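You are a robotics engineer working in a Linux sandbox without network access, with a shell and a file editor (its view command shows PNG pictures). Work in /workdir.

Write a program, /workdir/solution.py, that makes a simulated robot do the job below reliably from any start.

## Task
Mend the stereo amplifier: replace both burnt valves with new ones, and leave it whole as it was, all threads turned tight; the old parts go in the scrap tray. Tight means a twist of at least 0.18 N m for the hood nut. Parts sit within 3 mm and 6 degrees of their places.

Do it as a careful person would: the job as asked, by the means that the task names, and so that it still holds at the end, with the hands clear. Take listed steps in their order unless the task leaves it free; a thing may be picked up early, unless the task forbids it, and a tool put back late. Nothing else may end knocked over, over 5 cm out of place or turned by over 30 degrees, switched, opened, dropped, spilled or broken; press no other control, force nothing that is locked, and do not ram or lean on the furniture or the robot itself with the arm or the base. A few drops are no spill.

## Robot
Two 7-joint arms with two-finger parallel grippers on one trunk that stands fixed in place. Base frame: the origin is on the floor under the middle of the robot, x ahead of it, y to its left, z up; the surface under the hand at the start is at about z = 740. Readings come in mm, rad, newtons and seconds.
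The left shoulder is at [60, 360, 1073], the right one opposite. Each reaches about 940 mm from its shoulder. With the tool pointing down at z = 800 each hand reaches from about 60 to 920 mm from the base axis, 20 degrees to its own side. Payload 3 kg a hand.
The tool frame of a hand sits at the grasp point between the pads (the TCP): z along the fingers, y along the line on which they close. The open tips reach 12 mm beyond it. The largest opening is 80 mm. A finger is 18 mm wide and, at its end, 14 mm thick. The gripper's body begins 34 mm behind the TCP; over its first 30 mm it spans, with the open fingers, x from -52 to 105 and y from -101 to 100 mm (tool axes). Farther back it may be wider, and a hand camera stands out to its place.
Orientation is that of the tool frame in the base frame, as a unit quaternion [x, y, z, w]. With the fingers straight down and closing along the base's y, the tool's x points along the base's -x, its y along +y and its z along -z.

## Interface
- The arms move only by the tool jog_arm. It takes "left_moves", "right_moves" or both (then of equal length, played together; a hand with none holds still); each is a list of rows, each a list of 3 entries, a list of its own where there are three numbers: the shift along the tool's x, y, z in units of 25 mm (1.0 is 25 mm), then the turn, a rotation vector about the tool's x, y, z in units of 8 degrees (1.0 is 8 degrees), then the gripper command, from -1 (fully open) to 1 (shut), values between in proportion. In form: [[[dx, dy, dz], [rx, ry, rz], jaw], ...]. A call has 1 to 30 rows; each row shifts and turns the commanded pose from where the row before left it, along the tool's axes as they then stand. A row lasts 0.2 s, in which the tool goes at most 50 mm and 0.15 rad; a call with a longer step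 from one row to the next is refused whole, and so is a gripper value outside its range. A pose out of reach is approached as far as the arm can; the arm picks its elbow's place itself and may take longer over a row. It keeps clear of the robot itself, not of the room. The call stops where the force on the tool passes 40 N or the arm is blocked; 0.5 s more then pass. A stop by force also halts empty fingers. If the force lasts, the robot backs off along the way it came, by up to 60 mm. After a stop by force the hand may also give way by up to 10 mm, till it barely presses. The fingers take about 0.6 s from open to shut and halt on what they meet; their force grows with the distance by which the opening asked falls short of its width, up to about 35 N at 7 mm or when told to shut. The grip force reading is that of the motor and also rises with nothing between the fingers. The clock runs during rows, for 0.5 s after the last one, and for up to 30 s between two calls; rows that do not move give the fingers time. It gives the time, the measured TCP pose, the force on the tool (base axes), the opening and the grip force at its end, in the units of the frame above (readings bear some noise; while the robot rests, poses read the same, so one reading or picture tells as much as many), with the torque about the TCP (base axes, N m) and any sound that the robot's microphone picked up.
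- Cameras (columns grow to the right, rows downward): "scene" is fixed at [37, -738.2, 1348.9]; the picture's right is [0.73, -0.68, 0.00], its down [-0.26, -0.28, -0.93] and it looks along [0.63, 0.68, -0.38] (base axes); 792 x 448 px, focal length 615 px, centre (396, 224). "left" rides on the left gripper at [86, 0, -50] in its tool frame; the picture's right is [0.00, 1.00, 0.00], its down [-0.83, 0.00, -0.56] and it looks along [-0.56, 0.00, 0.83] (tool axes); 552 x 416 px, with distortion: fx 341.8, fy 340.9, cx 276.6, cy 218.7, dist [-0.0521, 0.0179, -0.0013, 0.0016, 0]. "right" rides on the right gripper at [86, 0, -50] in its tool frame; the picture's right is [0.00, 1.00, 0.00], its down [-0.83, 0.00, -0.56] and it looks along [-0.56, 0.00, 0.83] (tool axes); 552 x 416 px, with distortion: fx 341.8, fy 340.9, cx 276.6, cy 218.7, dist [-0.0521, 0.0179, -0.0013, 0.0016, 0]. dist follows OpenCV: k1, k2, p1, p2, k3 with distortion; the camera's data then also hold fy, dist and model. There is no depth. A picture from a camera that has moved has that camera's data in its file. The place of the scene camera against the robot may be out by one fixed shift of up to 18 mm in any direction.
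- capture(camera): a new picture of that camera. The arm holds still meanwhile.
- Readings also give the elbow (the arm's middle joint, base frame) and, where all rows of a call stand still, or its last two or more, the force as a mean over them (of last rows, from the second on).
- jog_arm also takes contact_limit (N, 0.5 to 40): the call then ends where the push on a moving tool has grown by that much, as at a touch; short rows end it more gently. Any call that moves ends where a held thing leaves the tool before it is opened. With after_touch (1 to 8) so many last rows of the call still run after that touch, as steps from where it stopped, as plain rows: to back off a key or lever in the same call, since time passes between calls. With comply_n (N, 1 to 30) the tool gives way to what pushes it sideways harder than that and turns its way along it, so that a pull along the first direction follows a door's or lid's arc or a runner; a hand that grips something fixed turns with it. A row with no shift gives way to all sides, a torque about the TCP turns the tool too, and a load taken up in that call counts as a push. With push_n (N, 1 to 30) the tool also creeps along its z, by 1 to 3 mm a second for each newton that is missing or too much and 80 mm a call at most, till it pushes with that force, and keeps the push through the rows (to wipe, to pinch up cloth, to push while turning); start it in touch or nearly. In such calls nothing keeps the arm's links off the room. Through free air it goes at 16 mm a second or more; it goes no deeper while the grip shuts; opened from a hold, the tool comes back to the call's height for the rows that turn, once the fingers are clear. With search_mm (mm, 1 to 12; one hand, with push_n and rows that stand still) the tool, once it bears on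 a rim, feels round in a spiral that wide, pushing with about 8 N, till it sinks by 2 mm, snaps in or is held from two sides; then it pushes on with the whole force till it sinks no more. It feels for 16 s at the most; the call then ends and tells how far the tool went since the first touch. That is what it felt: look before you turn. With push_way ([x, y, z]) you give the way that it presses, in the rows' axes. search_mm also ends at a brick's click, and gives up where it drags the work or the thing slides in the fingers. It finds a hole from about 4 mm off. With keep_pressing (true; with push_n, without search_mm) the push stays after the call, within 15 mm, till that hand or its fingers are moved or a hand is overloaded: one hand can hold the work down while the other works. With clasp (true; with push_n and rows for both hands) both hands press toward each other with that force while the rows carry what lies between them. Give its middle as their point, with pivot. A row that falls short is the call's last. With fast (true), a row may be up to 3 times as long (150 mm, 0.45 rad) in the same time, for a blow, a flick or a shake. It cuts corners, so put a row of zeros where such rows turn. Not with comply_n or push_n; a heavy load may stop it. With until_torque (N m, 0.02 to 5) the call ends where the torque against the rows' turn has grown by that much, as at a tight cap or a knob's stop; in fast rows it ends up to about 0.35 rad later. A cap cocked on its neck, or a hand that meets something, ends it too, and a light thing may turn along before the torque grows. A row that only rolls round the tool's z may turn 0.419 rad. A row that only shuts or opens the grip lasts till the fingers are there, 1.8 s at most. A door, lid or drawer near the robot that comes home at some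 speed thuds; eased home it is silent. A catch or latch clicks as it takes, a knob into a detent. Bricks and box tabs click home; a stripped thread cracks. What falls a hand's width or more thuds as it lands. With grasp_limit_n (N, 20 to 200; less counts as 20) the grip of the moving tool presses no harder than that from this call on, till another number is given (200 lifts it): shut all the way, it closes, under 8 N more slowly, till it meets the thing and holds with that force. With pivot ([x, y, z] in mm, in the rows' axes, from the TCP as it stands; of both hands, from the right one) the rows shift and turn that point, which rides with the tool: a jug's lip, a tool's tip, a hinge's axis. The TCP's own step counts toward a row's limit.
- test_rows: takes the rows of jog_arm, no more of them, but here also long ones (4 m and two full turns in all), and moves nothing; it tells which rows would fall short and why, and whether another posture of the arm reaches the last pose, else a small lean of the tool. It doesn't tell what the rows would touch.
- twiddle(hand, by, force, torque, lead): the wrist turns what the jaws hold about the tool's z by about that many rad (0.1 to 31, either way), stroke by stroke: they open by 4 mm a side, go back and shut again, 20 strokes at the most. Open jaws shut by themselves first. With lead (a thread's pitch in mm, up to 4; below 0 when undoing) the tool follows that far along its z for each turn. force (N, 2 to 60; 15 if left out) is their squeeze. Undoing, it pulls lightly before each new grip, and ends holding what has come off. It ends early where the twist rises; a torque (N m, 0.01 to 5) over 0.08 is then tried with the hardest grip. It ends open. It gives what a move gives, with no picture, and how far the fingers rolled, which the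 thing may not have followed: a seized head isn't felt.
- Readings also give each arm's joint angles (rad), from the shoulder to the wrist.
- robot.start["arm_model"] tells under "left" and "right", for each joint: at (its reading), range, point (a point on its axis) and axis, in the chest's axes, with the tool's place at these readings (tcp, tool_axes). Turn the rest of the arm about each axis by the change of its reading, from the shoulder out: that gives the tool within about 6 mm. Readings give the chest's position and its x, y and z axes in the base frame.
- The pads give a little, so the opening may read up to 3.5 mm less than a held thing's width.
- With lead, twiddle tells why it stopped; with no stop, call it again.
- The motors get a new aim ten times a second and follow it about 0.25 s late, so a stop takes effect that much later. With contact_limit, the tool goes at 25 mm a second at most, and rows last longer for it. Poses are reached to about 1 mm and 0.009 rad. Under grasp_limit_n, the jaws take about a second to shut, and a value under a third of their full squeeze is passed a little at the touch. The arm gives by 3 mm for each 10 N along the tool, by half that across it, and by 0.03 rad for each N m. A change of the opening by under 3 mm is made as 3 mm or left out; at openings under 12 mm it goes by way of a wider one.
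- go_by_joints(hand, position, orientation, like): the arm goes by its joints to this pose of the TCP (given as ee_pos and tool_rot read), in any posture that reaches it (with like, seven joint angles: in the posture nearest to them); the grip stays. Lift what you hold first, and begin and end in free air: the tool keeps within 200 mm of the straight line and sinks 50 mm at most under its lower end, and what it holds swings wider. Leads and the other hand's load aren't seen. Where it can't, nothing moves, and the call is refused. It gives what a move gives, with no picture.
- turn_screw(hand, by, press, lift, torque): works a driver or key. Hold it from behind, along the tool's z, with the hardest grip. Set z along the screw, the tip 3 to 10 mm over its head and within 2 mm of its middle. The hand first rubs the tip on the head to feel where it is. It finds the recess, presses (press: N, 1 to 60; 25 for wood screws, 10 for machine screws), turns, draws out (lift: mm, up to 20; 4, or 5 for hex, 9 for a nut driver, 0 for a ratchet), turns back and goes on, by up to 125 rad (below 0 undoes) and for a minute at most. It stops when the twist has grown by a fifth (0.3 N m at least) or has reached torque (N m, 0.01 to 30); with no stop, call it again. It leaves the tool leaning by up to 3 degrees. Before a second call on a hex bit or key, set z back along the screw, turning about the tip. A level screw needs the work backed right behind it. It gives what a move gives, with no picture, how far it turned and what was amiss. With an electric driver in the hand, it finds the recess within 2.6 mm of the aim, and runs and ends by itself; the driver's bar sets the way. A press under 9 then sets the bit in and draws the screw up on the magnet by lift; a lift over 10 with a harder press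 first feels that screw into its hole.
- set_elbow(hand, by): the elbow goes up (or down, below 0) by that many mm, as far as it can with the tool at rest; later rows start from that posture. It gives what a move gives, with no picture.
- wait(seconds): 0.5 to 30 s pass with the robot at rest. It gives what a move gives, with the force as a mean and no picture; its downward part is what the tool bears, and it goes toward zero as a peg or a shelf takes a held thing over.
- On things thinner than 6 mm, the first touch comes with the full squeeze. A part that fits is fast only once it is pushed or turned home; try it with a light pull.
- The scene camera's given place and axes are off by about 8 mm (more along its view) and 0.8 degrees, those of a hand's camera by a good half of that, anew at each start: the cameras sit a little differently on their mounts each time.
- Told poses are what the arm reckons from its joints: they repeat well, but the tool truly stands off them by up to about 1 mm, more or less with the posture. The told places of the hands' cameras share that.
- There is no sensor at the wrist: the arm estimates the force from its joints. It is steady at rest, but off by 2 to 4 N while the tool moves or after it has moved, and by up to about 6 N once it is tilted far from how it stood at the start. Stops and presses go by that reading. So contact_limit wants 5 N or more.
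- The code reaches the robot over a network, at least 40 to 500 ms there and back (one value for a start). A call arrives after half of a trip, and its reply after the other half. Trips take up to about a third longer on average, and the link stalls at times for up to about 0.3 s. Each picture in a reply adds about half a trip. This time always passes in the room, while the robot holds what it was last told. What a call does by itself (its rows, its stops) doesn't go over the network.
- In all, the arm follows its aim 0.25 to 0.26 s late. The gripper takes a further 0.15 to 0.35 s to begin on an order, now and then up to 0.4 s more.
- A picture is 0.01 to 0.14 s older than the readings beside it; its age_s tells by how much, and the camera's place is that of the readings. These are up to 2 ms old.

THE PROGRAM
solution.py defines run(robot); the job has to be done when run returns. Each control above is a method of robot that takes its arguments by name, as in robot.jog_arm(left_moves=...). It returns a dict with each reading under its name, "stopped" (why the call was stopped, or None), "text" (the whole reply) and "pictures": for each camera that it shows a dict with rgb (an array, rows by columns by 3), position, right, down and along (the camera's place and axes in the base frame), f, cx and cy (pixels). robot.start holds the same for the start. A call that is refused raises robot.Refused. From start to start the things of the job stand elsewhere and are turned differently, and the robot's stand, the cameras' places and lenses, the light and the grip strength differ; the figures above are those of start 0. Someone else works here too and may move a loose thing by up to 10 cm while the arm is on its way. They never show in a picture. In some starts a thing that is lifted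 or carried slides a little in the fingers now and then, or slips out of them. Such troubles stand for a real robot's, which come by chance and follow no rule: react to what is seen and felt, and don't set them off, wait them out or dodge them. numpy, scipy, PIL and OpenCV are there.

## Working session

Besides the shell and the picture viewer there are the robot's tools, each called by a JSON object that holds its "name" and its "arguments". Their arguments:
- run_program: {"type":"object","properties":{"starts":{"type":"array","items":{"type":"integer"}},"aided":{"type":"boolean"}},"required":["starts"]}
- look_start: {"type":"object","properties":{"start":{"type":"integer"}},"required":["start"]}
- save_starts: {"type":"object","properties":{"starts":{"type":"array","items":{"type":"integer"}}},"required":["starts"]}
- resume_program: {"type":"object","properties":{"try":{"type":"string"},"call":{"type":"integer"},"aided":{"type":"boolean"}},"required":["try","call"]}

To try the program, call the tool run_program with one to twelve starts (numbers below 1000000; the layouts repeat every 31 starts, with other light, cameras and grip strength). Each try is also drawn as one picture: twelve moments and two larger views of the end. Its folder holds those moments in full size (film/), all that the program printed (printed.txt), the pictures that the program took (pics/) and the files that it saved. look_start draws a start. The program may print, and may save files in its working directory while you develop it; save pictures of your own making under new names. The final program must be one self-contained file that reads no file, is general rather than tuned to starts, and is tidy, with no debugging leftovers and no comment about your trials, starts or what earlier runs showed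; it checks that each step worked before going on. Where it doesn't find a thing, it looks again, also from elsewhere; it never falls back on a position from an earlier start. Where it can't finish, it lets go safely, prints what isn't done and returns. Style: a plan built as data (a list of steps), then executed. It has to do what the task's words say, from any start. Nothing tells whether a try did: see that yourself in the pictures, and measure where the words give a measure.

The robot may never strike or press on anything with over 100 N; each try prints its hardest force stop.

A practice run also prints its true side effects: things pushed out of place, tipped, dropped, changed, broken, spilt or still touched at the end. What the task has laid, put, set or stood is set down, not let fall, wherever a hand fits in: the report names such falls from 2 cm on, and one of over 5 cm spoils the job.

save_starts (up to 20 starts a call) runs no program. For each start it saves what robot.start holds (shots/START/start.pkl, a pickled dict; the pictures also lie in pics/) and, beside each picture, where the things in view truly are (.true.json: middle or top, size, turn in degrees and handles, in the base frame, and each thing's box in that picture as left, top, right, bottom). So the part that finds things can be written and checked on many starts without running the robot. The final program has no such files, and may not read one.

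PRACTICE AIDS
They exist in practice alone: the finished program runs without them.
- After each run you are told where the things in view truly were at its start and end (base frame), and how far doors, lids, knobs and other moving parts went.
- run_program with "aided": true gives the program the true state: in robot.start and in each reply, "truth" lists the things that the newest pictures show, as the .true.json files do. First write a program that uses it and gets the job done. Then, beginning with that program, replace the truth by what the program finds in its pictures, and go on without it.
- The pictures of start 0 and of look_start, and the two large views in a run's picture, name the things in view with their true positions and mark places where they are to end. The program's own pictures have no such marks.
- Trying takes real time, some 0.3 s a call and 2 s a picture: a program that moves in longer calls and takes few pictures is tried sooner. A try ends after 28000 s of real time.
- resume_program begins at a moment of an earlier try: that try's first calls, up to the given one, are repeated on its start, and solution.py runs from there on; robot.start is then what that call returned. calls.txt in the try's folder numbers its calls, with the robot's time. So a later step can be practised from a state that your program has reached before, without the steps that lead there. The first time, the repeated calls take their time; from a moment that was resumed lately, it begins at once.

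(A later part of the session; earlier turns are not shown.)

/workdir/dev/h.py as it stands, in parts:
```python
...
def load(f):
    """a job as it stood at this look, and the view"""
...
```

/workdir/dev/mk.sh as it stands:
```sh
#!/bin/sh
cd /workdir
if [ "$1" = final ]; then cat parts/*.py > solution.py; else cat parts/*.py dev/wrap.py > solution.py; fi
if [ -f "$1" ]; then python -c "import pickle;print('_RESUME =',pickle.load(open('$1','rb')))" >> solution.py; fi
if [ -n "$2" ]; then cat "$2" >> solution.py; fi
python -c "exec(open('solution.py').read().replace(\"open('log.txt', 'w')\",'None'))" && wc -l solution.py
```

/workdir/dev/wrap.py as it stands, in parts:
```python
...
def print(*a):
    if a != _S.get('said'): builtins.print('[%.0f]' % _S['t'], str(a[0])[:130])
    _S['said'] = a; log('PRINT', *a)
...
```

{"name": "run_program", "arguments": {"starts": [321,322,323,324,325,326,327,328,329,330], "aided": false}}

```text
start 321: the program ran to its end; ended at 1007 s after 377 calls; force stops 0; side effects: none; picture: runs/043_start321/film.png
truly, at the start (base frame, mm): valve hood middle [654.0, -48.0, 862.0], turned -90.0 degrees; new valve middle [630.0, 286.0, 764.0], turned 176.0 degrees; new valve middle [714.0, 128.0, 764.0], turned 142.0 degrees; hood nut middle [654.0, -48.0, 881.0], turned -90.0 degrees; burnt valve middle [654.0, -6.0, 834.0], turned -90.0 degrees; burnt valve middle [654.0, -90.0, 834.0], turned -90.0 degrees; scrap top [679.0, -328.0, 752.0], turned -90.0 degrees; scrap tray middle [679.0, -328.0, 765.0], turned -90.0 degrees; stereo amplifier middle [682.0, -48.0, 817.0], turned -90.0 degrees; kit board middle [709.0, -48.0, 744.0], turned -90.0 degrees; valve holder middle [669.0, 212.0, 758.0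], turned -90.0 degrees
truly, at the end (base frame, mm): valve hood middle [654.0, -48.0, 862.0], turned -90.0 degrees; new valve middle [654.0, -90.0, 834.0], turned -51.0 degrees; new valve middle [654.0, -6.0, 834.0], turned 79.0 degrees; hood nut middle [654.0, -48.0, 881.0], turned -104.0 degrees; burnt valve middle [674.0, -288.0, 768.0], turned -90.0 degrees; burnt valve middle [678.0, -355.0, 768.0], turned 77.0 degrees; scrap top [679.0, -328.0, 752.0], turned -90.0 degrees
truly, parts that move: teal mailer right front ear turns from 90 (shut) to 0 (open) degrees: -0 at the start, -0 to -0 on the way, -0 at the end; teal mailer front wall turns from 90 (shut) to 0 (open) degrees: 0 at the start, 0 to 0 on the way, 0 at the end
The amplifier is mended.

start 322: the program ran to its end; ended at 1059 s after 419 calls; force stops 0; side effects: none; picture: runs/043_start322/film.png
truly, at the start (base frame, mm): valve hood middle [654.0, 52.0, 862.0], turned -90.0 degrees; new valve middle [714.0, 345.0, 764.0], turned -86.0 degrees; new valve middle [747.0, 247.0, 764.0], turned -162.0 degrees; hood nut middle [654.0, 52.0, 881.0], turned -90.0 degrees; burnt valve middle [654.0, 94.0, 834.0], turned -90.0 degrees; burnt valve middle [654.0, 10.0, 834.0], turned -90.0 degrees; scrap top [679.0, -228.0, 752.0], turned -90.0 degrees; valve holder middle [669.0, 312.0, 758.0], turned -90.0 degrees; scrap tray middle [679.0, -228.0, 765.0], turned -90.0 degrees
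truly, at the end (base frame, mm): valve hood middle [654.0, 52.0, 862.0], turned -90.0 degrees; new valve middle [654.0, 94.0, 834.0], turned 101.0 degrees; new valve middle [654.0, 10.0, 834.0], turned -94.0 degrees; hood nut middle [654.0, 52.0, 881.0], turned -140.0 degrees; burnt valve middle [680.0, -192.0, 768.0], turned -85.0 degrees; burnt valve middle [680.0, -252.0, 768.0], turned 83.0 degrees; scrap top [679.0, -228.0, 752.0], turned -90.0 degrees
truly, parts that move: teal mailer right front ear turns from 90 (shut) to 0 (open) degrees: -0 at the start, -0 to -0 on the way, -0 at the end
The amplifier is mended.

start 323: the program ran to its end; ended at 925 s after 389 calls; force stops 0; side effects: none; picture: runs/043_start323/film.png
truly, at the start (base frame, mm): valve hood middle [504.0, -48.0, 862.0], turned -90.0 degrees; new valve middle [555.0, 308.0, 764.0], turned -147.0 degrees; new valve middle [450.0, 152.0, 764.0], turned -42.0 degrees; hood nut middle [504.0, -48.0, 881.0], turned -90.0 degrees; burnt valve middle [504.0, -6.0, 834.0], turned -90.0 degrees; burnt valve middle [504.0, -90.0, 834.0], turned -90.0 degrees; scrap top [529.0, -328.0, 752.0], turned -90.0 degrees; scrap tray middle [529.0, -328.0, 765.0], turned -90.0 degrees; valve holder middle [519.0, 212.0, 758.0], turned -90.0 degrees; stereo amplifier middle [532.0, -48.0, 817.0], turned -90.0 degrees
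truly, at the end (base frame, mm): valve hood middle [504.0, -49.0, 862.0], turned -90.0 degrees; new valve middle [504.0, -6.0, 834.0], turned 29.0 degrees; new valve middle [504.0, -90.0, 834.0], turned -48.0 degrees; hood nut middle [504.0, -48.0, 881.0], turned 79.0 degrees; burnt valve middle [531.0, -304.0, 768.0], turned 87.0 degrees; burnt valve middle [530.0, -354.0, 768.0], turned 81.0 degrees; scrap top [529.0, -328.0, 752.0], turned -90.0 degrees
truly, parts that move: teal mailer right front ear turns from 90 (shut) to 0 (open) degrees: -0 at the start, -0 to -0 on the way, -0 at the end; teal mailer front wall turns from 90 (shut) to 0 (open) degrees: 0 at the start, 0 to 0 on the way, 0 at the end
The amplifier is mended.

start 324: the program ran to its end; ended at 1030 s after 392 calls; force stops 0; side effects: none; picture: runs/043_start324/film.png
truly, at the start (base frame, mm): valve hood middle [604.0, 52.0, 862.0], turned -90.0 degrees; new valve middle [504.0, 289.0, 761.0], turned 138.0 degrees; new valve middle [683.0, 254.0, 763.0], turned 179.0 degrees; hood nut middle [604.0, 52.0, 881.0], turned -90.0 degrees; burnt valve middle [604.0, 94.0, 834.0], turned -90.0 degrees; burnt valve middle [604.0, 10.0, 834.0], turned -90.0 degrees; scrap top [629.0, -228.0, 752.0], turned -90.0 degrees; valve holder middle [619.0, 312.0, 758.0], turned -90.0 degrees; stereo amplifier middle [632.0, 52.0, 817.0], turned -90.0 degrees; scrap tray middle [629.0, -228.0, 765.0], turned -90.0 degrees; kit board middle [659.0, 52.0, 744.0], turned -90.0 degrees
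truly, at the end (base frame, mm): valve hood middle [604.0, 51.0, 862.0], turned -90.0 degrees; new valve middle [604.0, 10.0, 834.0], turned -49.0 degrees; new valve middle [604.0, 94.0, 834.0], turned 79.0 degrees; hood nut middle [604.0, 52.0, 881.0], turned -127.0 degrees; burnt valve middle [631.0, -191.0, 768.0], turned -85.0 degrees; burnt valve middle [628.0, -245.0, 768.0], turned 87.0 degrees; scrap top [629.0, -228.0, 752.0], turned -90.0 degrees
truly, parts that move: teal mailer right front ear turns from 90 (shut) to 0 (open) degrees: -0 at the start, -0 to -0 on the way, -0 at the end; teal mailer front wall turns from 90 (shut) to 0 (open) degrees: 0 at the start, 0 to 0 on the way, 0 at the end; teal mailer left front ear turns from 90 (shut) to 0 (open) degrees: -0 at the start, -0 to -0 on the way, -0 at the end
While trying to screw the hood nut on tight: the fingers did not close on the nut.
The amplifier is mended.

start 325: the program ran to its end; ended at 1047 s after 409 calls; force stops 0; side effects: none; picture: runs/043_start325/film.png
truly, at the start (base frame, mm): valve hood middle [654.0, -48.0, 862.0], turned -90.0 degrees; new valve middle [743.0, 272.0, 764.0], turned -38.0 degrees; new valve middle [628.0, 142.0, 764.0], turned 110.0 degrees; hood nut middle [654.0, -48.0, 881.0], turned -90.0 degrees; burnt valve middle [654.0, -6.0, 834.0], turned -90.0 degrees; burnt valve middle [654.0, -90.0, 834.0], turned -90.0 degrees; scrap top [679.0, -328.0, 752.0], turned -90.0 degrees; valve holder middle [669.0, 212.0, 758.0], turned -90.0 degrees; stereo amplifier middle [682.0, -48.0, 817.0], turned -90.0 degrees; scrap tray middle [679.0, -328.0, 765.0], turned -90.0 degrees; kit board middle [709.0, -48.0, 744.0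], turned -90.0 degrees
truly, at the end (base frame, mm): valve hood middle [654.0, -49.0, 862.0], turned -90.0 degrees; new valve middle [654.0, -6.0, 834.0], turned 101.0 degrees; new valve middle [654.0, -90.0, 834.0], turned -94.0 degrees; hood nut middle [654.0, -48.0, 881.0], turned -117.0 degrees; burnt valve middle [670.0, -285.0, 768.0], turned -89.0 degrees; burnt valve middle [683.0, -355.0, 768.0], turned 79.0 degrees; scrap top [679.0, -328.0, 752.0], turned -90.0 degrees
The amplifier is mended.

start 326: the program ran to its end; ended at 923 s after 405 calls; force stops 0; side effects: none; picture: runs/043_start326/film.png
truly, at the start (base frame, mm): valve hood middle [454.0, 2.0, 862.0], turned -90.0 degrees; new valve middle [469.0, 375.0, 764.0], turned -46.0 degrees; new valve middle [484.0, 167.0, 764.0], turned -18.0 degrees; hood nut middle [454.0, 2.0, 881.0], turned -90.0 degrees; burnt valve middle [454.0, 44.0, 834.0], turned -90.0 degrees; burnt valve middle [454.0, -40.0, 834.0], turned -90.0 degrees; scrap top [479.0, -278.0, 752.0], turned -90.0 degrees; valve holder middle [469.0, 262.0, 758.0], turned -90.0 degrees; scrap tray middle [479.0, -278.0, 765.0], turned -90.0 degrees; stereo amplifier middle [482.0, 2.0, 817.0], turned -90.0 degrees
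truly, at the end (base frame, mm): valve hood middle [453.0, 2.0, 862.0], turned -90.0 degrees; new valve middle [454.0, -40.0, 834.0], turned -30.0 degrees; new valve middle [454.0, 44.0, 834.0], turned 122.0 degrees; hood nut middle [454.0, 2.0, 881.0], turned -152.0 degrees; burnt valve middle [480.0, -249.0, 768.0], turned 87.0 degrees; burnt valve middle [479.0, -302.0, 768.0], turned 87.0 degrees; scrap top [479.0, -278.0, 752.0], turned -90.0 degrees
truly, parts that move: teal mailer right front ear turns from 90 (shut) to 0 (open) degrees: -0 at the start, -0 to -0 on the way, -0 at the end; teal mailer front wall turns from 90 (shut) to 0 (open) degrees: 0 at the start, 0 to 0 on the way, 0 at the end; teal mailer left front ear turns from 90 (shut) to 0 (open) degrees: -0 at the start, -0 to -0 on the way, -0 at the end
The amplifier is mended.

start 327: the program ran to its end; ended at 1233 s after 447 calls; force stops 0; side effects: none; picture: runs/043_start327/film.png
truly, at the start (base frame, mm): valve hood middle [704.0, 52.0, 862.0], turned -90.0 degrees; new valve middle [632.0, 333.0, 764.0], turned 93.0 degrees; new valve middle [794.0, 236.0, 764.0], turned 169.0 degrees; hood nut middle [704.0, 52.0, 881.0], turned -90.0 degrees; burnt valve middle [704.0, 94.0, 834.0], turned -90.0 degrees; burnt valve middle [704.0, 10.0, 834.0], turned -90.0 degrees; scrap top [729.0, -228.0, 752.0], turned -90.0 degrees; scrap tray middle [729.0, -228.0, 765.0], turned -90.0 degrees; stereo amplifier middle [732.0, 52.0, 817.0], turned -90.0 degrees
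truly, at the end (base frame, mm): valve hood middle [704.0, 52.0, 862.0], turned -90.0 degrees; new valve middle [704.0, 10.0, 834.0], turned -93.0 degrees; new valve middle [704.0, 94.0, 834.0], turned 32.0 degrees; hood nut middle [704.0, 52.0, 881.0], turned 17.0 degrees; burnt valve middle [736.0, -185.0, 767.0], turned -88.0 degrees; burnt valve middle [723.0, -263.0, 768.0], turned 85.0 degrees; scrap top [729.0, -228.0, 752.0], turned -90.0 degrees
truly, parts that move: teal mailer right front ear turns from 90 (shut) to 0 (open) degrees: -0 at the start, -0 to -0 on the way, -0 at the end; teal mailer front wall turns from 90 (shut) to 0 (open) degrees: 0 at the start, 0 to 0 on the way, 0 at the end
The amplifier is mended.

start 328: the program ran to its end; ended at 1088 s after 375 calls; force stops 0; side effects: none; picture: runs/043_start328/film.png
truly, at the start (base frame, mm): valve hood middle [499.0, -426.0, 862.0], turned -135.0 degrees; new valve middle [698.0, -148.0, 763.0], turned 112.0 degrees; new valve middle [639.0, -310.0, 763.0], turned -140.0 degrees; hood nut middle [499.0, -426.0, 881.0], turned -135.0 degrees; burnt valve middle [529.0, -396.0, 834.0], turned -135.0 degrees; burnt valve middle [470.0, -455.0, 834.0], turned -135.0 degrees; scrap top [319.0, -641.0, 752.0], turned -135.0 degrees; stereo amplifier middle [519.0, -446.0, 817.0], turned -135.0 degrees; kit board middle [538.0, -465.0, 744.0], turned -135.0 degrees
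truly, at the end (base frame, mm): valve hood middle [500.0, -426.0, 862.0], turned -135.0 degrees; new valve middle [470.0, -455.0, 834.0], turned 108.0 degrees; new valve middle [529.0, -396.0, 834.0], turned 90.0 degrees; hood nut middle [499.0, -426.0, 881.0], turned 62.0 degrees; burnt valve middle [323.0, -638.0, 768.0], turned -130.0 degrees; burnt valve middle [300.0, -662.0, 768.0], turned 20.0 degrees; scrap top [319.0, -641.0, 752.0], turned -135.0 degrees
truly, parts that move: teal mailer right front ear turns from 90 (shut) to 0 (open) degrees: -0 at the start, -0 to -0 on the way, -0 at the end; teal mailer front wall turns from 90 (shut) to 0 (open) degrees: 0 at the start, 0 to 0 on the way, 0 at the end; teal mailer left front ear turns from 90 (shut) to 0 (open) degrees: -0 at the start, -0 to -0 on the way, -0 at the end
The amplifier is mended.

start 329: the program ran to its end; ended at 997 s after 394 calls; force stops 0; side effects: none; picture: runs/043_start329/film.png
truly, at the start (base frame, mm): valve hood middle [604.0, -48.0, 862.0], turned -90.0 degrees; new valve middle [599.0, 310.0, 763.0], turned -68.0 degrees; new valve middle [567.0, 185.0, 763.0], turned 146.0 degrees; hood nut middle [604.0, -48.0, 881.0], turned -90.0 degrees; burnt valve middle [604.0, -6.0, 834.0], turned -90.0 degrees; burnt valve middle [604.0, -90.0, 834.0], turned -90.0 degrees; scrap top [629.0, -328.0, 752.0], turned -90.0 degrees; valve holder middle [619.0, 212.0, 758.0], turned -90.0 degrees; scrap tray middle [629.0, -328.0, 765.0], turned -90.0 degrees; stereo amplifier middle [632.0, -48.0, 817.0], turned -90.0 degrees; kit board middle [659.0, -48.0, 744.0], turned -90.0 degrees
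truly, at the end (base frame, mm): valve hood middle [604.0, -48.0, 862.0], turned -90.0 degrees; new valve middle [604.0, -90.0, 834.0], turned -48.0 degrees; new valve middle [604.0, -6.0, 834.0], turned 53.0 degrees; hood nut middle [604.0, -48.0, 881.0], turned 76.0 degrees; burnt valve middle [626.0, -292.0, 768.0], turned 87.0 degrees; burnt valve middle [631.0, -346.0, 768.0], turned 88.0 degrees; scrap top [629.0, -328.0, 752.0], turned -90.0 degrees
truly, parts that move: teal mailer right front ear turns from 90 (shut) to 0 (open) degrees: -0 at the start, -0 to -0 on the way, -0 at the end; teal mailer front wall turns from 90 (shut) to 0 (open) degrees: 0 at the start, 0 to 0 on the way, 0 at the end
The amplifier is mended.

start 330: the program ran to its end; ended at 1147 s after 417 calls; force stops 0; side effects: none; picture: runs/043_start330/film.png
truly, at the start (base frame, mm): valve hood middle [754.0, 2.0, 862.0], turned -90.0 degrees; new valve middle [788.0, 332.0, 764.0], turned 177.0 degrees; new valve middle [808.0, 205.0, 764.0], turned 59.0 degrees; hood nut middle [754.0, 2.0, 881.0], turned -90.0 degrees; burnt valve middle [754.0, 44.0, 834.0], turned -90.0 degrees; burnt valve middle [754.0, -40.0, 834.0], turned -90.0 degrees; scrap top [779.0, -278.0, 752.0], turned -90.0 degrees
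truly, at the end (base frame, mm): valve hood middle [754.0, 2.0, 862.0], turned -90.0 degrees; new valve middle [754.0, -40.0, 834.0], turned -55.0 degrees; new valve middle [754.0, 44.0, 834.0], turned 53.0 degrees; hood nut middle [754.0, 2.0, 881.0], turned 9.0 degrees; burnt valve middle [742.0, -280.0, 768.0], turned -1.0 degrees; burnt valve middle [781.0, -261.0, 768.0], turned 170.0 degrees; scrap top [779.0, -278.0, 752.0], turned -90.0 degrees
truly, parts that move: teal mailer right front ear turns from 90 (shut) to 0 (open) degrees: -0 at the start, -0 to -0 on the way, -0 at the end; teal mailer right outer wall turns from 90 (shut) to 0 (open) degrees: 0 at the start, 0 to 0 on the way, 0 at the end; teal mailer right inner wall turns from 90 (shut) to 0 (open) degrees: 0 at the start, 0 to 0 on the way, 0 at the end; teal mailer front wall turns from 90 (shut) to 0 (open) degrees: 0 at the start, 0 to 0 on the way, 0 at the end; teal mailer left outer wall turns from 90 (shut) to 0 (open) degrees: 0 at the start, 0 to 0 on the way, 0 at the end; teal mailer left front ear turns from 90 (shut) to 0 (open) degrees: -0 at the start, -0 to -0 on the way, -0 at the end; teal mailer left inner wall turns from 90 (shut) to 0 (open) degrees: 0 at the start, 0 to 0 on the way, 0 at the end
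The amplifier is mended.
```

```bash
cd /workdir; cmp solution.py runs/043_start324/solution.py && echo same; awk '$2>640 && $2<800' runs/043_start324/calls.txt | grep -v "jog_arm$" | grep -v test_rows | head -50; ls runs/043_start324/pics | tail -30; echo; for r in 042_start310 043_start327; do echo $r; grep -c capture runs/$r/calls.txt; grep twiddle runs/$r/calls.txt; done
```

```text
same
249 640.3 s capture
260 659.4 s capture
268 672.1 s capture
273 679.8 s capture
284 701.3 s capture
291 714.4 s capture
302 732.9 s capture
312 750.3 s capture
318 760.2 s capture
324 770.0 s capture
334 786.0 s capture
338 791.5 s capture
343 798.8 s capture
308_left.json
308_left.png
320_left.json
320_left.png
327_left.json
327_left.png
339_right.json
339_right.png
349_right.json
349_right.png
356_right.json
356_right.png
362_right.json
362_right.png
372_right.json
372_right.png
376_right.json
376_right.png
382_right.json
382_right.png
388_right.json
388_right.png
399_right.json
399_right.png
410_right.json
410_right.png
421_right.json
421_right.png
428_right.json
428_right.png

042_start310
87
76 197.9 s twiddle
87 281.4 s twiddle
98 375.6 s twiddle
107 396.4 s twiddle
592 1243.2 s twiddle
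603 1327.5 s twiddle
614 1383.1 s twiddle
043_start327
52
69 183.4 s twiddle
80 269.6 s twiddle
91 350.4 s twiddle
100 426.6 s twiddle
111 504.3 s twiddle
418 1079.3 s twiddle
429 1164.0 s twiddle
440 1221.5 s twiddle
```

View /workdir/runs/043_start324/film.png

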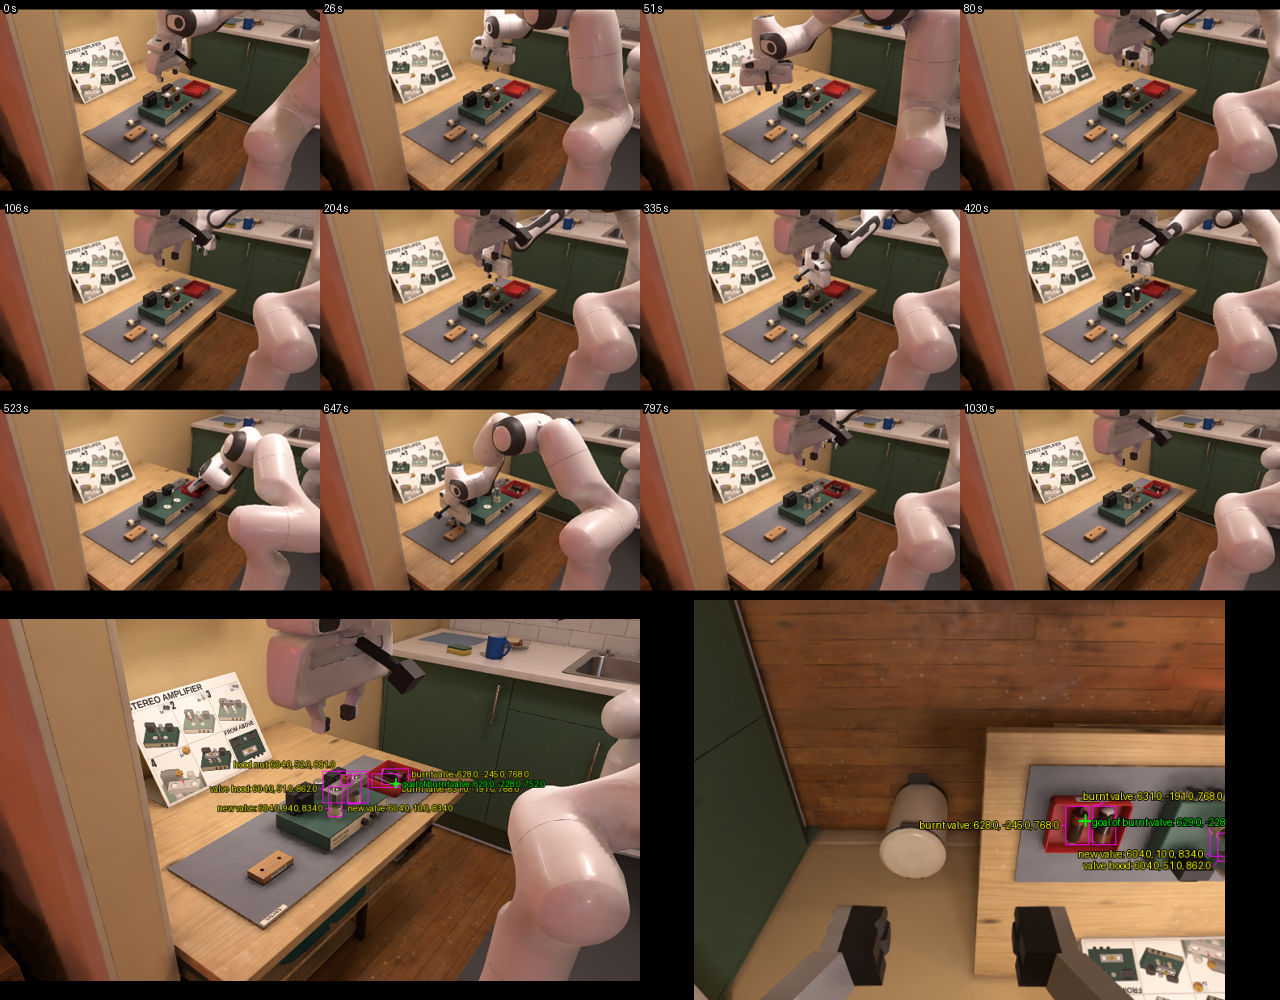

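```bash
cd /workdir && python3 -c "
from PIL import Image, ImageDraw
import glob
def sheet(files,out,cols=3,s=0.75):
    ims=[Image.open(f).convert('RGB') for f in files]
    w,h=int(552*s),int(416*s)
    S=Image.new('RGB',(w*cols,h*((len(ims)+cols-1)//cols)))
    for i,(im,f) in enumerate(zip(ims,files)):
        im=im.resize((w,h)); ImageDraw.Draw(im).text((4,4),f.split('/')[-3][4:]+' '+f.split('/')[-1],fill=(255,255,0)); S.paste(im,(w*(i%cols),h*(i//cols)))
    S.save(out)
f=['runs/043_start324/pics/%s_right.png'%n for n in (372,376,382)]
g=sorted(glob.glob('runs/043_start327/pics/*.png'))
print([x.split('/')[-1] for x in g[:24]])
f+= [x for x in g if 68<=int(x.split('/')[-1][:3])<=128][:6]
sheet(f,'v/last.png')
"; sed -n 330,350p runs/043_start324/calls.txt | tr '\n' ';'
```

```text
['000_left.png', '000_right.png', '000_scene.png', '013_left.png', '019_left.png', '025_left.png', '031_left.png', '037_left.png', '050_right.png', '056_right.png', '062_right.png', '069_right.png', '075_right.png', '083_right.png', '096_right.png', '108_right.png', '119_right.png', '131_right.png', '145_right.png', '154_right.png', '165_left.png', '177_left.png', '185_left.png', '197_right.png']
330 781.7 s test_rows;331 782.8 s jog_arm;332 784.2 s jog_arm;333 785.7 s jog_arm;334 786.0 s capture;335 787.3 s test_rows;336 789.8 s jog_arm;337 791.2 s jog_arm;338 791.5 s capture;339 792.1 s test_rows;340 794.7 s jog_arm;341 797.0 s jog_arm;342 798.4 s jog_arm;343 798.8 s capture;344 801.0 s test_rows;345 803.6 s jog_arm;346 805.9 s jog_arm;347 806.9 s jog_arm;348 808.4 s jog_arm;349 808.7 s capture;350 810.9 s jog_arm;
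```

View /workdir/v/last.png

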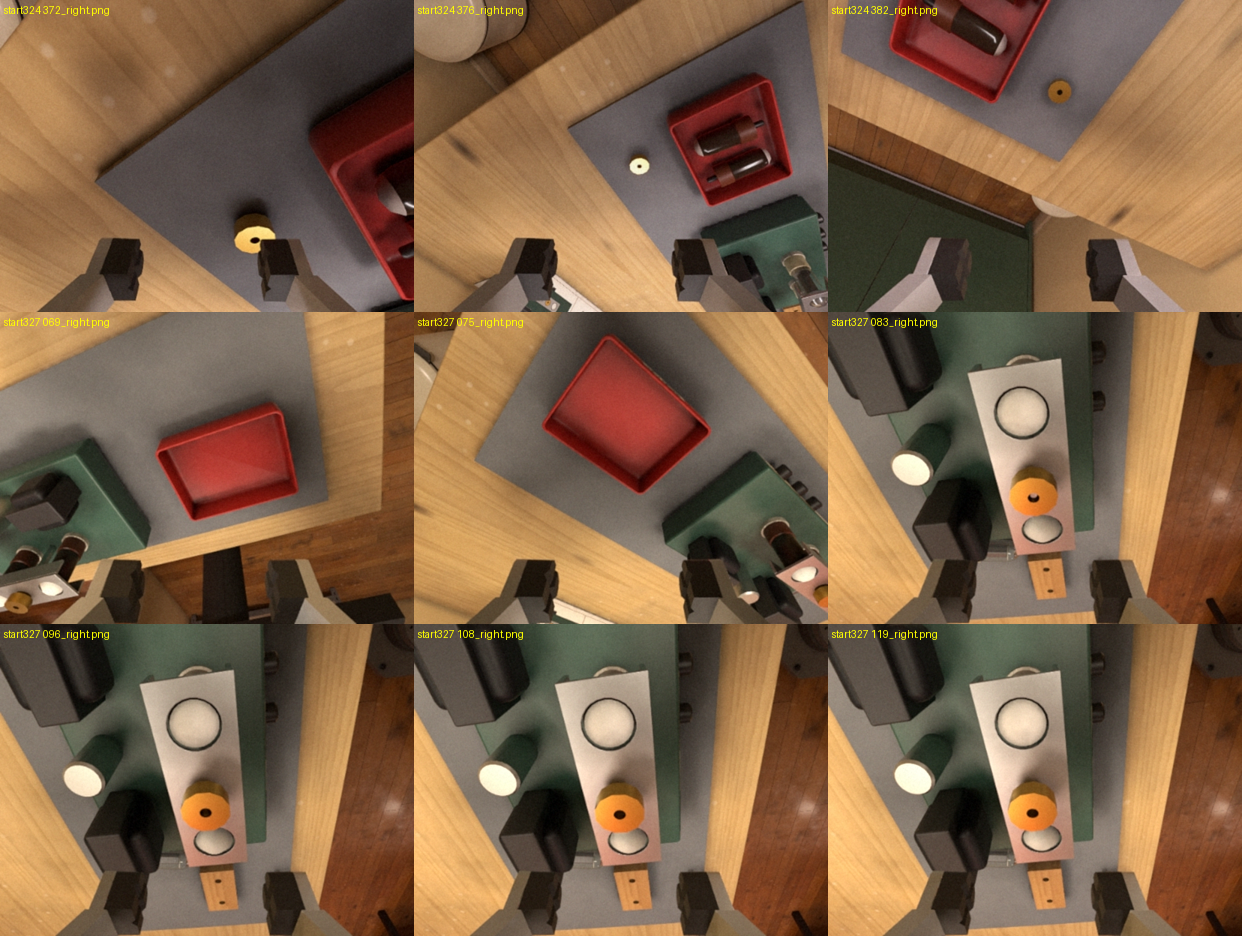

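```bash
cd /workdir && python3 -c "
from PIL import Image, ImageDraw
import glob
def sheet(files,out,cols=3,s=0.75):
    ims=[Image.open(f).convert('RGB') for f in files]
    w,h=int(552*s),int(416*s)
    S=Image.new('RGB',(w*cols,h*((len(ims)+cols-1)//cols)))
    for i,(im,f) in enumerate(zip(ims,files)):
        im=im.resize((w,h)); ImageDraw.Draw(im).text((4,4),f.split('/')[-3][4:]+' '+f.split('/')[-1],fill=(255,255,0)); S.paste(im,(w*(i%cols),h*(i//cols)))
    S.save(out)
f=['runs/043_start324/pics/%s_right.png'%n for n in (356,362,388)]
f+=['runs/043_start327/pics/%s_right.png'%n for n in (131,145,154)]
sheet(f,'v/last.png')
"; sh dev/mk.sh
```

```text
1878 solution.py
```

View /workdir/v/last.png

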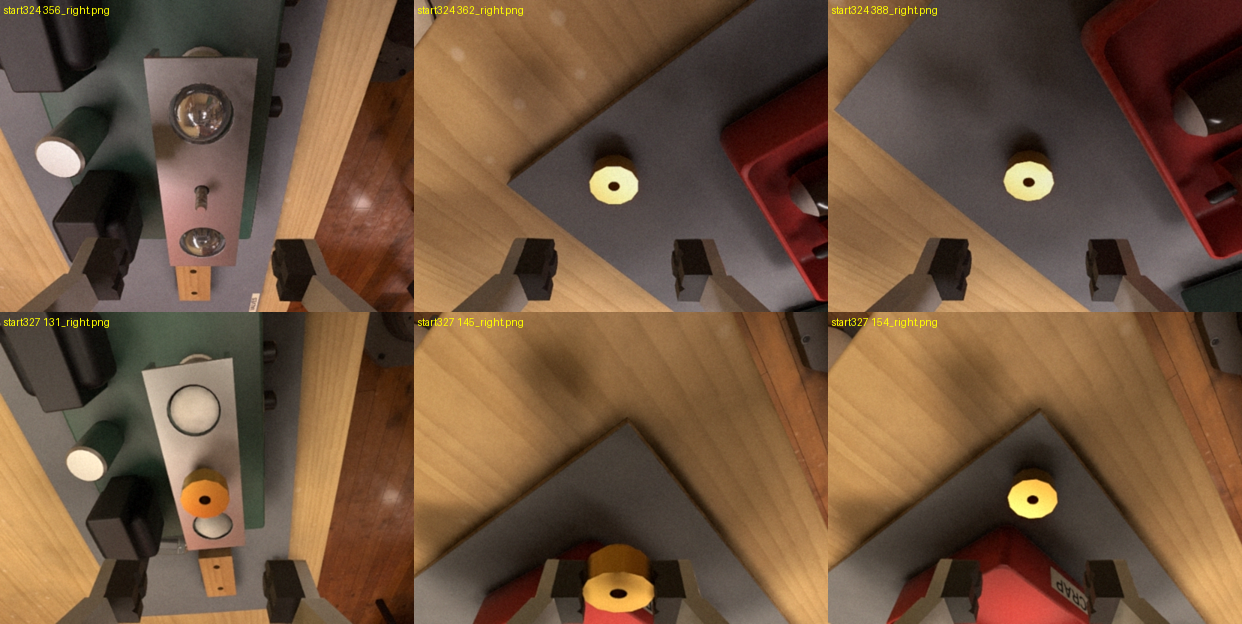

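{"name": "run_program", "arguments": {"starts": [327,324,310], "aided": true}}

```text
start 327: the program ran to its end; ended at 1035 s after 415 calls; force stops 0; side effects: none; picture: runs/044_start327/film.png
truly, at the start (base frame, mm): valve hood middle [704.0, 52.0, 862.0], turned -90.0 degrees; new valve middle [632.0, 333.0, 764.0], turned 93.0 degrees; new valve middle [794.0, 236.0, 764.0], turned 169.0 degrees; hood nut middle [704.0, 52.0, 881.0], turned -90.0 degrees; burnt valve middle [704.0, 94.0, 834.0], turned -90.0 degrees; burnt valve middle [704.0, 10.0, 834.0], turned -90.0 degrees; scrap top [729.0, -228.0, 752.0], turned -90.0 degrees; scrap tray middle [729.0, -228.0, 765.0], turned -90.0 degrees; stereo amplifier middle [732.0, 52.0, 817.0], turned -90.0 degrees
truly, at the end (base frame, mm): valve hood middle [704.0, 53.0, 862.0], turned -90.0 degrees; new valve middle [704.0, 10.0, 834.0], turned -25.0 degrees; new valve middle [704.0, 94.0, 834.0], turned 78.0 degrees; hood nut middle [704.0, 52.0, 881.0], turned -177.0 degrees; burnt valve middle [735.0, -185.0, 768.0], turned -87.0 degrees; burnt valve middle [725.0, -264.0, 768.0], turned 85.0 degrees; scrap top [729.0, -228.0, 752.0], turned -90.0 degrees
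truly, parts that move: teal mailer right front ear turns from 90 (shut) to 0 (open) degrees: -0 at the start, -0 to -0 on the way, -0 at the end; teal mailer front wall turns from 90 (shut) to 0 (open) degrees: 0 at the start, 0 to 0 on the way, 0 at the end
[1035] The amplifier is mended.
robot 1035 s, real 1496 s, cpu 131 s, 415 calls, 48 looks

start 324: the program ran to its end; ended at 1015 s after 368 calls; force stops 0; side effects: none; picture: runs/044_start324/film.png
truly, at the start (base frame, mm): valve hood middle [604.0, 52.0, 862.0], turned -90.0 degrees; new valve middle [504.0, 289.0, 761.0], turned 138.0 degrees; new valve middle [683.0, 254.0, 763.0], turned 179.0 degrees; hood nut middle [604.0, 52.0, 881.0], turned -90.0 degrees; burnt valve middle [604.0, 94.0, 834.0], turned -90.0 degrees; burnt valve middle [604.0, 10.0, 834.0], turned -90.0 degrees; scrap top [629.0, -228.0, 752.0], turned -90.0 degrees; valve holder middle [619.0, 312.0, 758.0], turned -90.0 degrees; stereo amplifier middle [632.0, 52.0, 817.0], turned -90.0 degrees; scrap tray middle [629.0, -228.0, 765.0], turned -90.0 degrees; kit board middle [659.0, 52.0, 744.0], turned -90.0 degrees
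truly, at the end (base frame, mm): valve hood middle [604.0, 52.0, 862.0], turned -90.0 degrees; new valve middle [604.0, 10.0, 834.0], turned -62.0 degrees; new valve middle [604.0, 94.0, 834.0], turned 78.0 degrees; hood nut middle [604.0, 52.0, 881.0], turned -143.0 degrees; burnt valve middle [631.0, -191.0, 768.0], turned -85.0 degrees; burnt valve middle [633.0, -251.0, 768.0], turned 89.0 degrees; scrap top [629.0, -228.0, 752.0], turned -90.0 degrees
truly, parts that move: teal mailer right front ear turns from 90 (shut) to 0 (open) degrees: -0 at the start, -0 to -0 on the way, -0 at the end; teal mailer front wall turns from 90 (shut) to 0 (open) degrees: 0 at the start, 0 to 0 on the way, 0 at the end; teal mailer left front ear turns from 90 (shut) to 0 (open) degrees: -0 at the start, -0 to -0 on the way, -0 at the end
[1015] The amplifier is mended.
robot 1015 s, real 1461 s, cpu 103 s, 368 calls, 43 looks

start 310: the program ran to its end; ended at 1080 s after 395 calls; force stops 0; side effects: none; picture: runs/044_start310/film.png
truly, at the start (base frame, mm): valve hood middle [754.0, 52.0, 862.0], turned -90.0 degrees; new valve middle [816.0, 355.0, 763.0], turned 1.0 degrees; new valve middle [847.0, 253.0, 763.0], turned 138.0 degrees; hood nut middle [754.0, 52.0, 881.0], turned -90.0 degrees; burnt valve middle [754.0, 94.0, 834.0], turned -90.0 degrees; burnt valve middle [754.0, 10.0, 834.0], turned -90.0 degrees; scrap top [779.0, -228.0, 752.0], turned -90.0 degrees; valve holder middle [769.0, 312.0, 758.0], turned -90.0 degrees; scrap tray middle [779.0, -228.0, 765.0], turned -90.0 degrees
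truly, at the end (base frame, mm): valve hood middle [754.0, 52.0, 862.0], turned -91.0 degrees; new valve middle [754.0, 10.0, 834.0], turned -64.0 degrees; new valve middle [754.0, 94.0, 834.0], turned 79.0 degrees; hood nut middle [754.0, 52.0, 881.0], turned -164.0 degrees; burnt valve middle [743.0, -230.0, 768.0], turned -1.0 degrees; burnt valve middle [780.0, -218.0, 768.0], turned 170.0 degrees; scrap top [779.0, -228.0, 752.0], turned -90.0 degrees
[1080] The amplifier is mended.
robot 1080 s, real 1530 s, cpu 123 s, 395 calls, 46 looks
```

```bash
cd /workdir && cp solution_041.py solution.py && python3 -c "
import json
for n in ('083','096','108','119','131'):
    d=json.load(open('runs/043_start327/pics/%s_right.json'%n)); print(n,d['position'])
"; grep -h twiddle runs/044_start327/log.txt | cut -c1-60,100-260; for r in runs/04[123]_* runs/036_*; do echo -n "$(basename $r | cut -c10-):$(grep -c twiddle $r/calls.txt) "; done; echo; for r in runs/03[79]_* runs/040_*; do echo -n "$(basename $r | cut -c10-):$(grep -c twiddle $r/calls.txt) "; done
```

```text
083 [692.6, -33.0, 997.5]
096 [692.4, -32.7, 996.8]
108 [692.3, -33.0, 998.1]
119 [691.4, -33.5, 1001.3]
131 [692.3, -33.6, 1002.0]
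 187.1    #69 twiddle {'hand': 'right', 'by': -31, 'force': 2.1 894.4] F [ 1.   0.5 -0.4] w 40.8 q [ 0.2  1.   0.7  1.1 -0.6  1.2 -3.4] | None |  -15.359
 272.6    #80 twiddle {'hand': 'right', 'by': -31, 'force': 2.  892.7] F [-0.7  0.4  1.6] w 40.8 q [ 0.2  1.   0.7  1.1 -0.6  1.2 -3.4] | None |  -15.359
 327.4    #91 twiddle {'hand': 'right', 'by': -31, 'force': 2.9 898.7] F [0.7 0.5 0.2] w 26.5 q [ 0.2  1.   0.6  1.1 -0.6  1.2 -3.4] | it has come off its thread and is still held |  -9.076
 882.0    #386 twiddle {'hand': 'right', 'by': 12, 'force': 0.3} [704.1  52.  893.3] F [0.7 0.  0.1] w 38.5 q [ 0.6  0.9 -0.1  1.2  0.1  1.1  1.7] | None |  12.008
 965.2    #396 twiddle {'hand': 'right', 'by': 31, 'force': 0.3} [703.9  52.4 892.1] F [-0.5 -0.2  0.2] w 38.5 q [ 0.7  0.9 -0.2  1.2  0.2  1.1  1.8] | None |  18.326
1022.3    #407 twiddle {'hand': 'right', 'by': 31, 'force': 0.3} [704.   52.1 890.2] F [0.5 0.2 0.1] w 40.5 q [ 0.5  0.9  0.1  1.2 -0.1  1.1  0.2] | the twist at the wrist rose to the torque asked for |  7.732
300:6 301:6 302:6 303:6 304:6 305:6 306:6 307:6 308:6 309:6 310:7 311:6 312:6 313:6 314:6 315:6 316:6 317:6 318:7 319:6 320:6 321:6 322:6 323:6 324:6 325:6 326:6 327:8 328:6 329:6 330:7 200:6 201:6 202:6 203:8 204:6 205:6 206:6 207:6 208:6 209:6 
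209:6 210:6 211:6 212:6 213:6 214:6 215:6 216:6 217:6 218:6 219:6 220:6 221:6 222:6 223:6 224:6 225:6 226:6 227:7 228:6 229:6 230:6 231:6 235:6 237:6 243:6 246:6 248:7 249:6 256:6 
```

```bash
cd /workdir && for r in 039_start227 040_start248; do echo $r; awk '/STEP unscrew/,/STEP take off/' runs/$r/log.txt | grep "twiddle\|seen nut\|contact_limit': 8" | sed -e "s/ q \[[^]]*\]//; s/  */ /g; s/{'hand.*}//; s/{'[a-z]*_moves.*}//" | cut -c1-170; done; for r in 036_start203 042_start318 043_start330 042_start310; do echo $r $(grep -B1 twiddle runs/$r/calls.txt | awk '/jog_arm/{t=$2} /twiddle/{printf "%d(%.0fs) ", $1, $2-t}'); done; echo 327 $(grep -B1 twiddle runs/043_start327/calls.txt | awk '/jog_arm/{t=$2} /twiddle/{printf "%d(%.0fs) ", $1, $2-t}')
```

```text
039_start227
 118.6 seen nut [703.4 -46.8 881.3] tilt 0.0 dir 8 ERR [-0.6 1.2 0.3] (true tilt 0 yaw -90.0) moved 0.6 mm 0.0 deg
 123.8 #68 jog_arm  [704.8 -48.3 890.3] F [ 0.5 0. -1.3] w 46.9 | None | 
 193.7 #69 twiddle  [704.1 -47.5 893.5] F [2.4 1.5 0.1] w 39.5 | None | -15.533
 207.1 seen nut [703.2 -46.6 884.3] tilt 0.0 dir 8 ERR [-0.8 1.4 1.3] (true tilt 0 yaw 87.0) moved 0.4 mm 0.0 deg
 212.2 #79 jog_arm  [704.3 -47.1 892.6] F [ 1.5 -0.2 0.9] w 47.6 | None | 
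 280.6 #80 twiddle  [703.8 -48. 894.9] F [ 1.6 0.7 -0.3] w 40.6 | None | -15.359
 293.1 seen nut [703.2 -47.1 886.9] tilt 0.0 dir 6 ERR [-0.8 0.9 0.9] (true tilt 0 yaw -103.0) moved 0.2 mm 0.0 deg
 298.3 #90 jog_arm  [703.6 -48.3 895.3] F [ 2.1 1.5 -0.4] w 47.6 | None | 
 363.1 #91 twiddle  [704.3 -48.7 896.8] F [ 2.6 1.7 -0.2] w 41.3 | None | -10.996
 370.9 seen nut [703.3 -46.7 888.1] tilt 0.0 dir -0 ERR [-0.7 1.3 1.1] (true tilt 0 yaw 103.0) moved 0.5 mm 0.0 deg
 376.0 #99 jog_arm  [703.9 -47.7 895.9] F [ 1.1 0.2 -1.4] w 48.3 | None | 
 416.6 #100 twiddle  [703.7 -47.1 902.7] F [ 0.1 -0.1 -1.5] w 24.5 | it has come off its thread and is still held | -5.969
 432.2 seen nut [ 637.9 -416. 799. ] tilt 1.0 dir -141 ERR [-1.1 -0. 1. ] (true tilt 0 yaw 91.0) moved 2.4 mm 1.1 deg
 444.2 seen nut [ 635.9 -414.1 757.4] tilt 0.0 dir -104 ERR [-1.1 0.9 1.4] (true tilt 0 yaw 91.0) moved 0.3 mm 0.2 deg
040_start248
 116.8 seen nut [755.2 52.8 882.4] tilt 0.0 dir 72 ERR [1.2 0.8 1.4] (true tilt 0 yaw -90.0) moved 0.5 mm 0.0 deg
 121.2 #75 jog_arm  [754.5 53.3 891.5] F [-0.1 -0.3 3.4] w 46.9 | None | 
 189.8 #76 twiddle  [753.9 51.7 893.5] F [1.7 0.5 1.4] w 38.6 | None | -15.184
 200.1 seen nut [755.2 53.1 885.1] tilt 0.0 dir 69 ERR [1.2 1.1 2.1] (true tilt 0 yaw 61.0) moved 0.4 mm 0.0 deg
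 204.5 #86 jog_arm  [753.5 51.7 892. ] F [ 0.1 -1. 4.1] w 47.5 | None | 
 273.3 #87 twiddle  [754. 52.3 894.5] F [-0.7 -2.3 1.5] w 40.9 | None | -15.184
 283.9 seen nut [755.1 53.2 887.6] tilt 0.0 dir 66 ERR [1.1 1.2 1.6] (true tilt 0 yaw -151.0) moved 0.0 mm 0.0 deg
 288.3 #97 jog_arm  [754.4 52.9 894.9] F [ 0.3 -1.9 1. ] w 47.9 | None | 
 351.6 #98 twiddle  [753.6 52.1 896.9] F [ 0.5 0.4 -0.8] w 41.2 | None | -10.821
 357.6 seen nut [755. 53.4 889.1] tilt 0.0 dir 68 ERR [1. 1.4 2.1] (true tilt 0 yaw 1.0) moved 0.2 mm 0.0 deg
 362.0 #106 jog_arm  [753.5 53. 896.2] F [ 0.6 -0.5 0.4] w 48.2 | None | 
 403.3 #107 twiddle  [753.6 52. 901.5] F [0. 0.1 0.2] w 26.1 | it has come off its thread and is still held | -5.794
 416.3 seen nut [689.9 242.7 800.6] tilt 0.8 dir 122 ERR [ 1.9 -0.3 1.6] (true tilt 0 yaw 19.0) moved 1.8 mm 0.9 deg
 426.7 seen nut [690.7 245.2 757.5] tilt 0.0 dir 145 ERR [0.7 0.2 1.5] (true tilt 0 yaw 19.0) moved 0.5 mm 0.2 deg
036_start203 70(70s) 81(68s) 92(64s) 101(74s) 110(42s) 400(42s) 410(68s) 421(41s)
042_start318 69(67s) 80(67s) 91(77s) 100(9s) 343(42s) 354(65s) 365(38s)
043_start330 71(71s) 81(69s) 92(63s) 101(41s) 388(43s) 398(67s) 409(40s)
042_start310 76(67s) 87(67s) 98(78s) 107(9s) 592(42s) 603(67s) 614(38s)
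327 69(69s) 80(70s) 91(64s) 100(64s) 111(61s) 418(44s) 429(68s) 440(40s)
```

```bash
cd /workdir && cmp solution.py runs/043_start330/solution.py && echo "final file in place"; grep -c "open(\|pickle\|truth" solution.py
```

```text
final file in place
0
```

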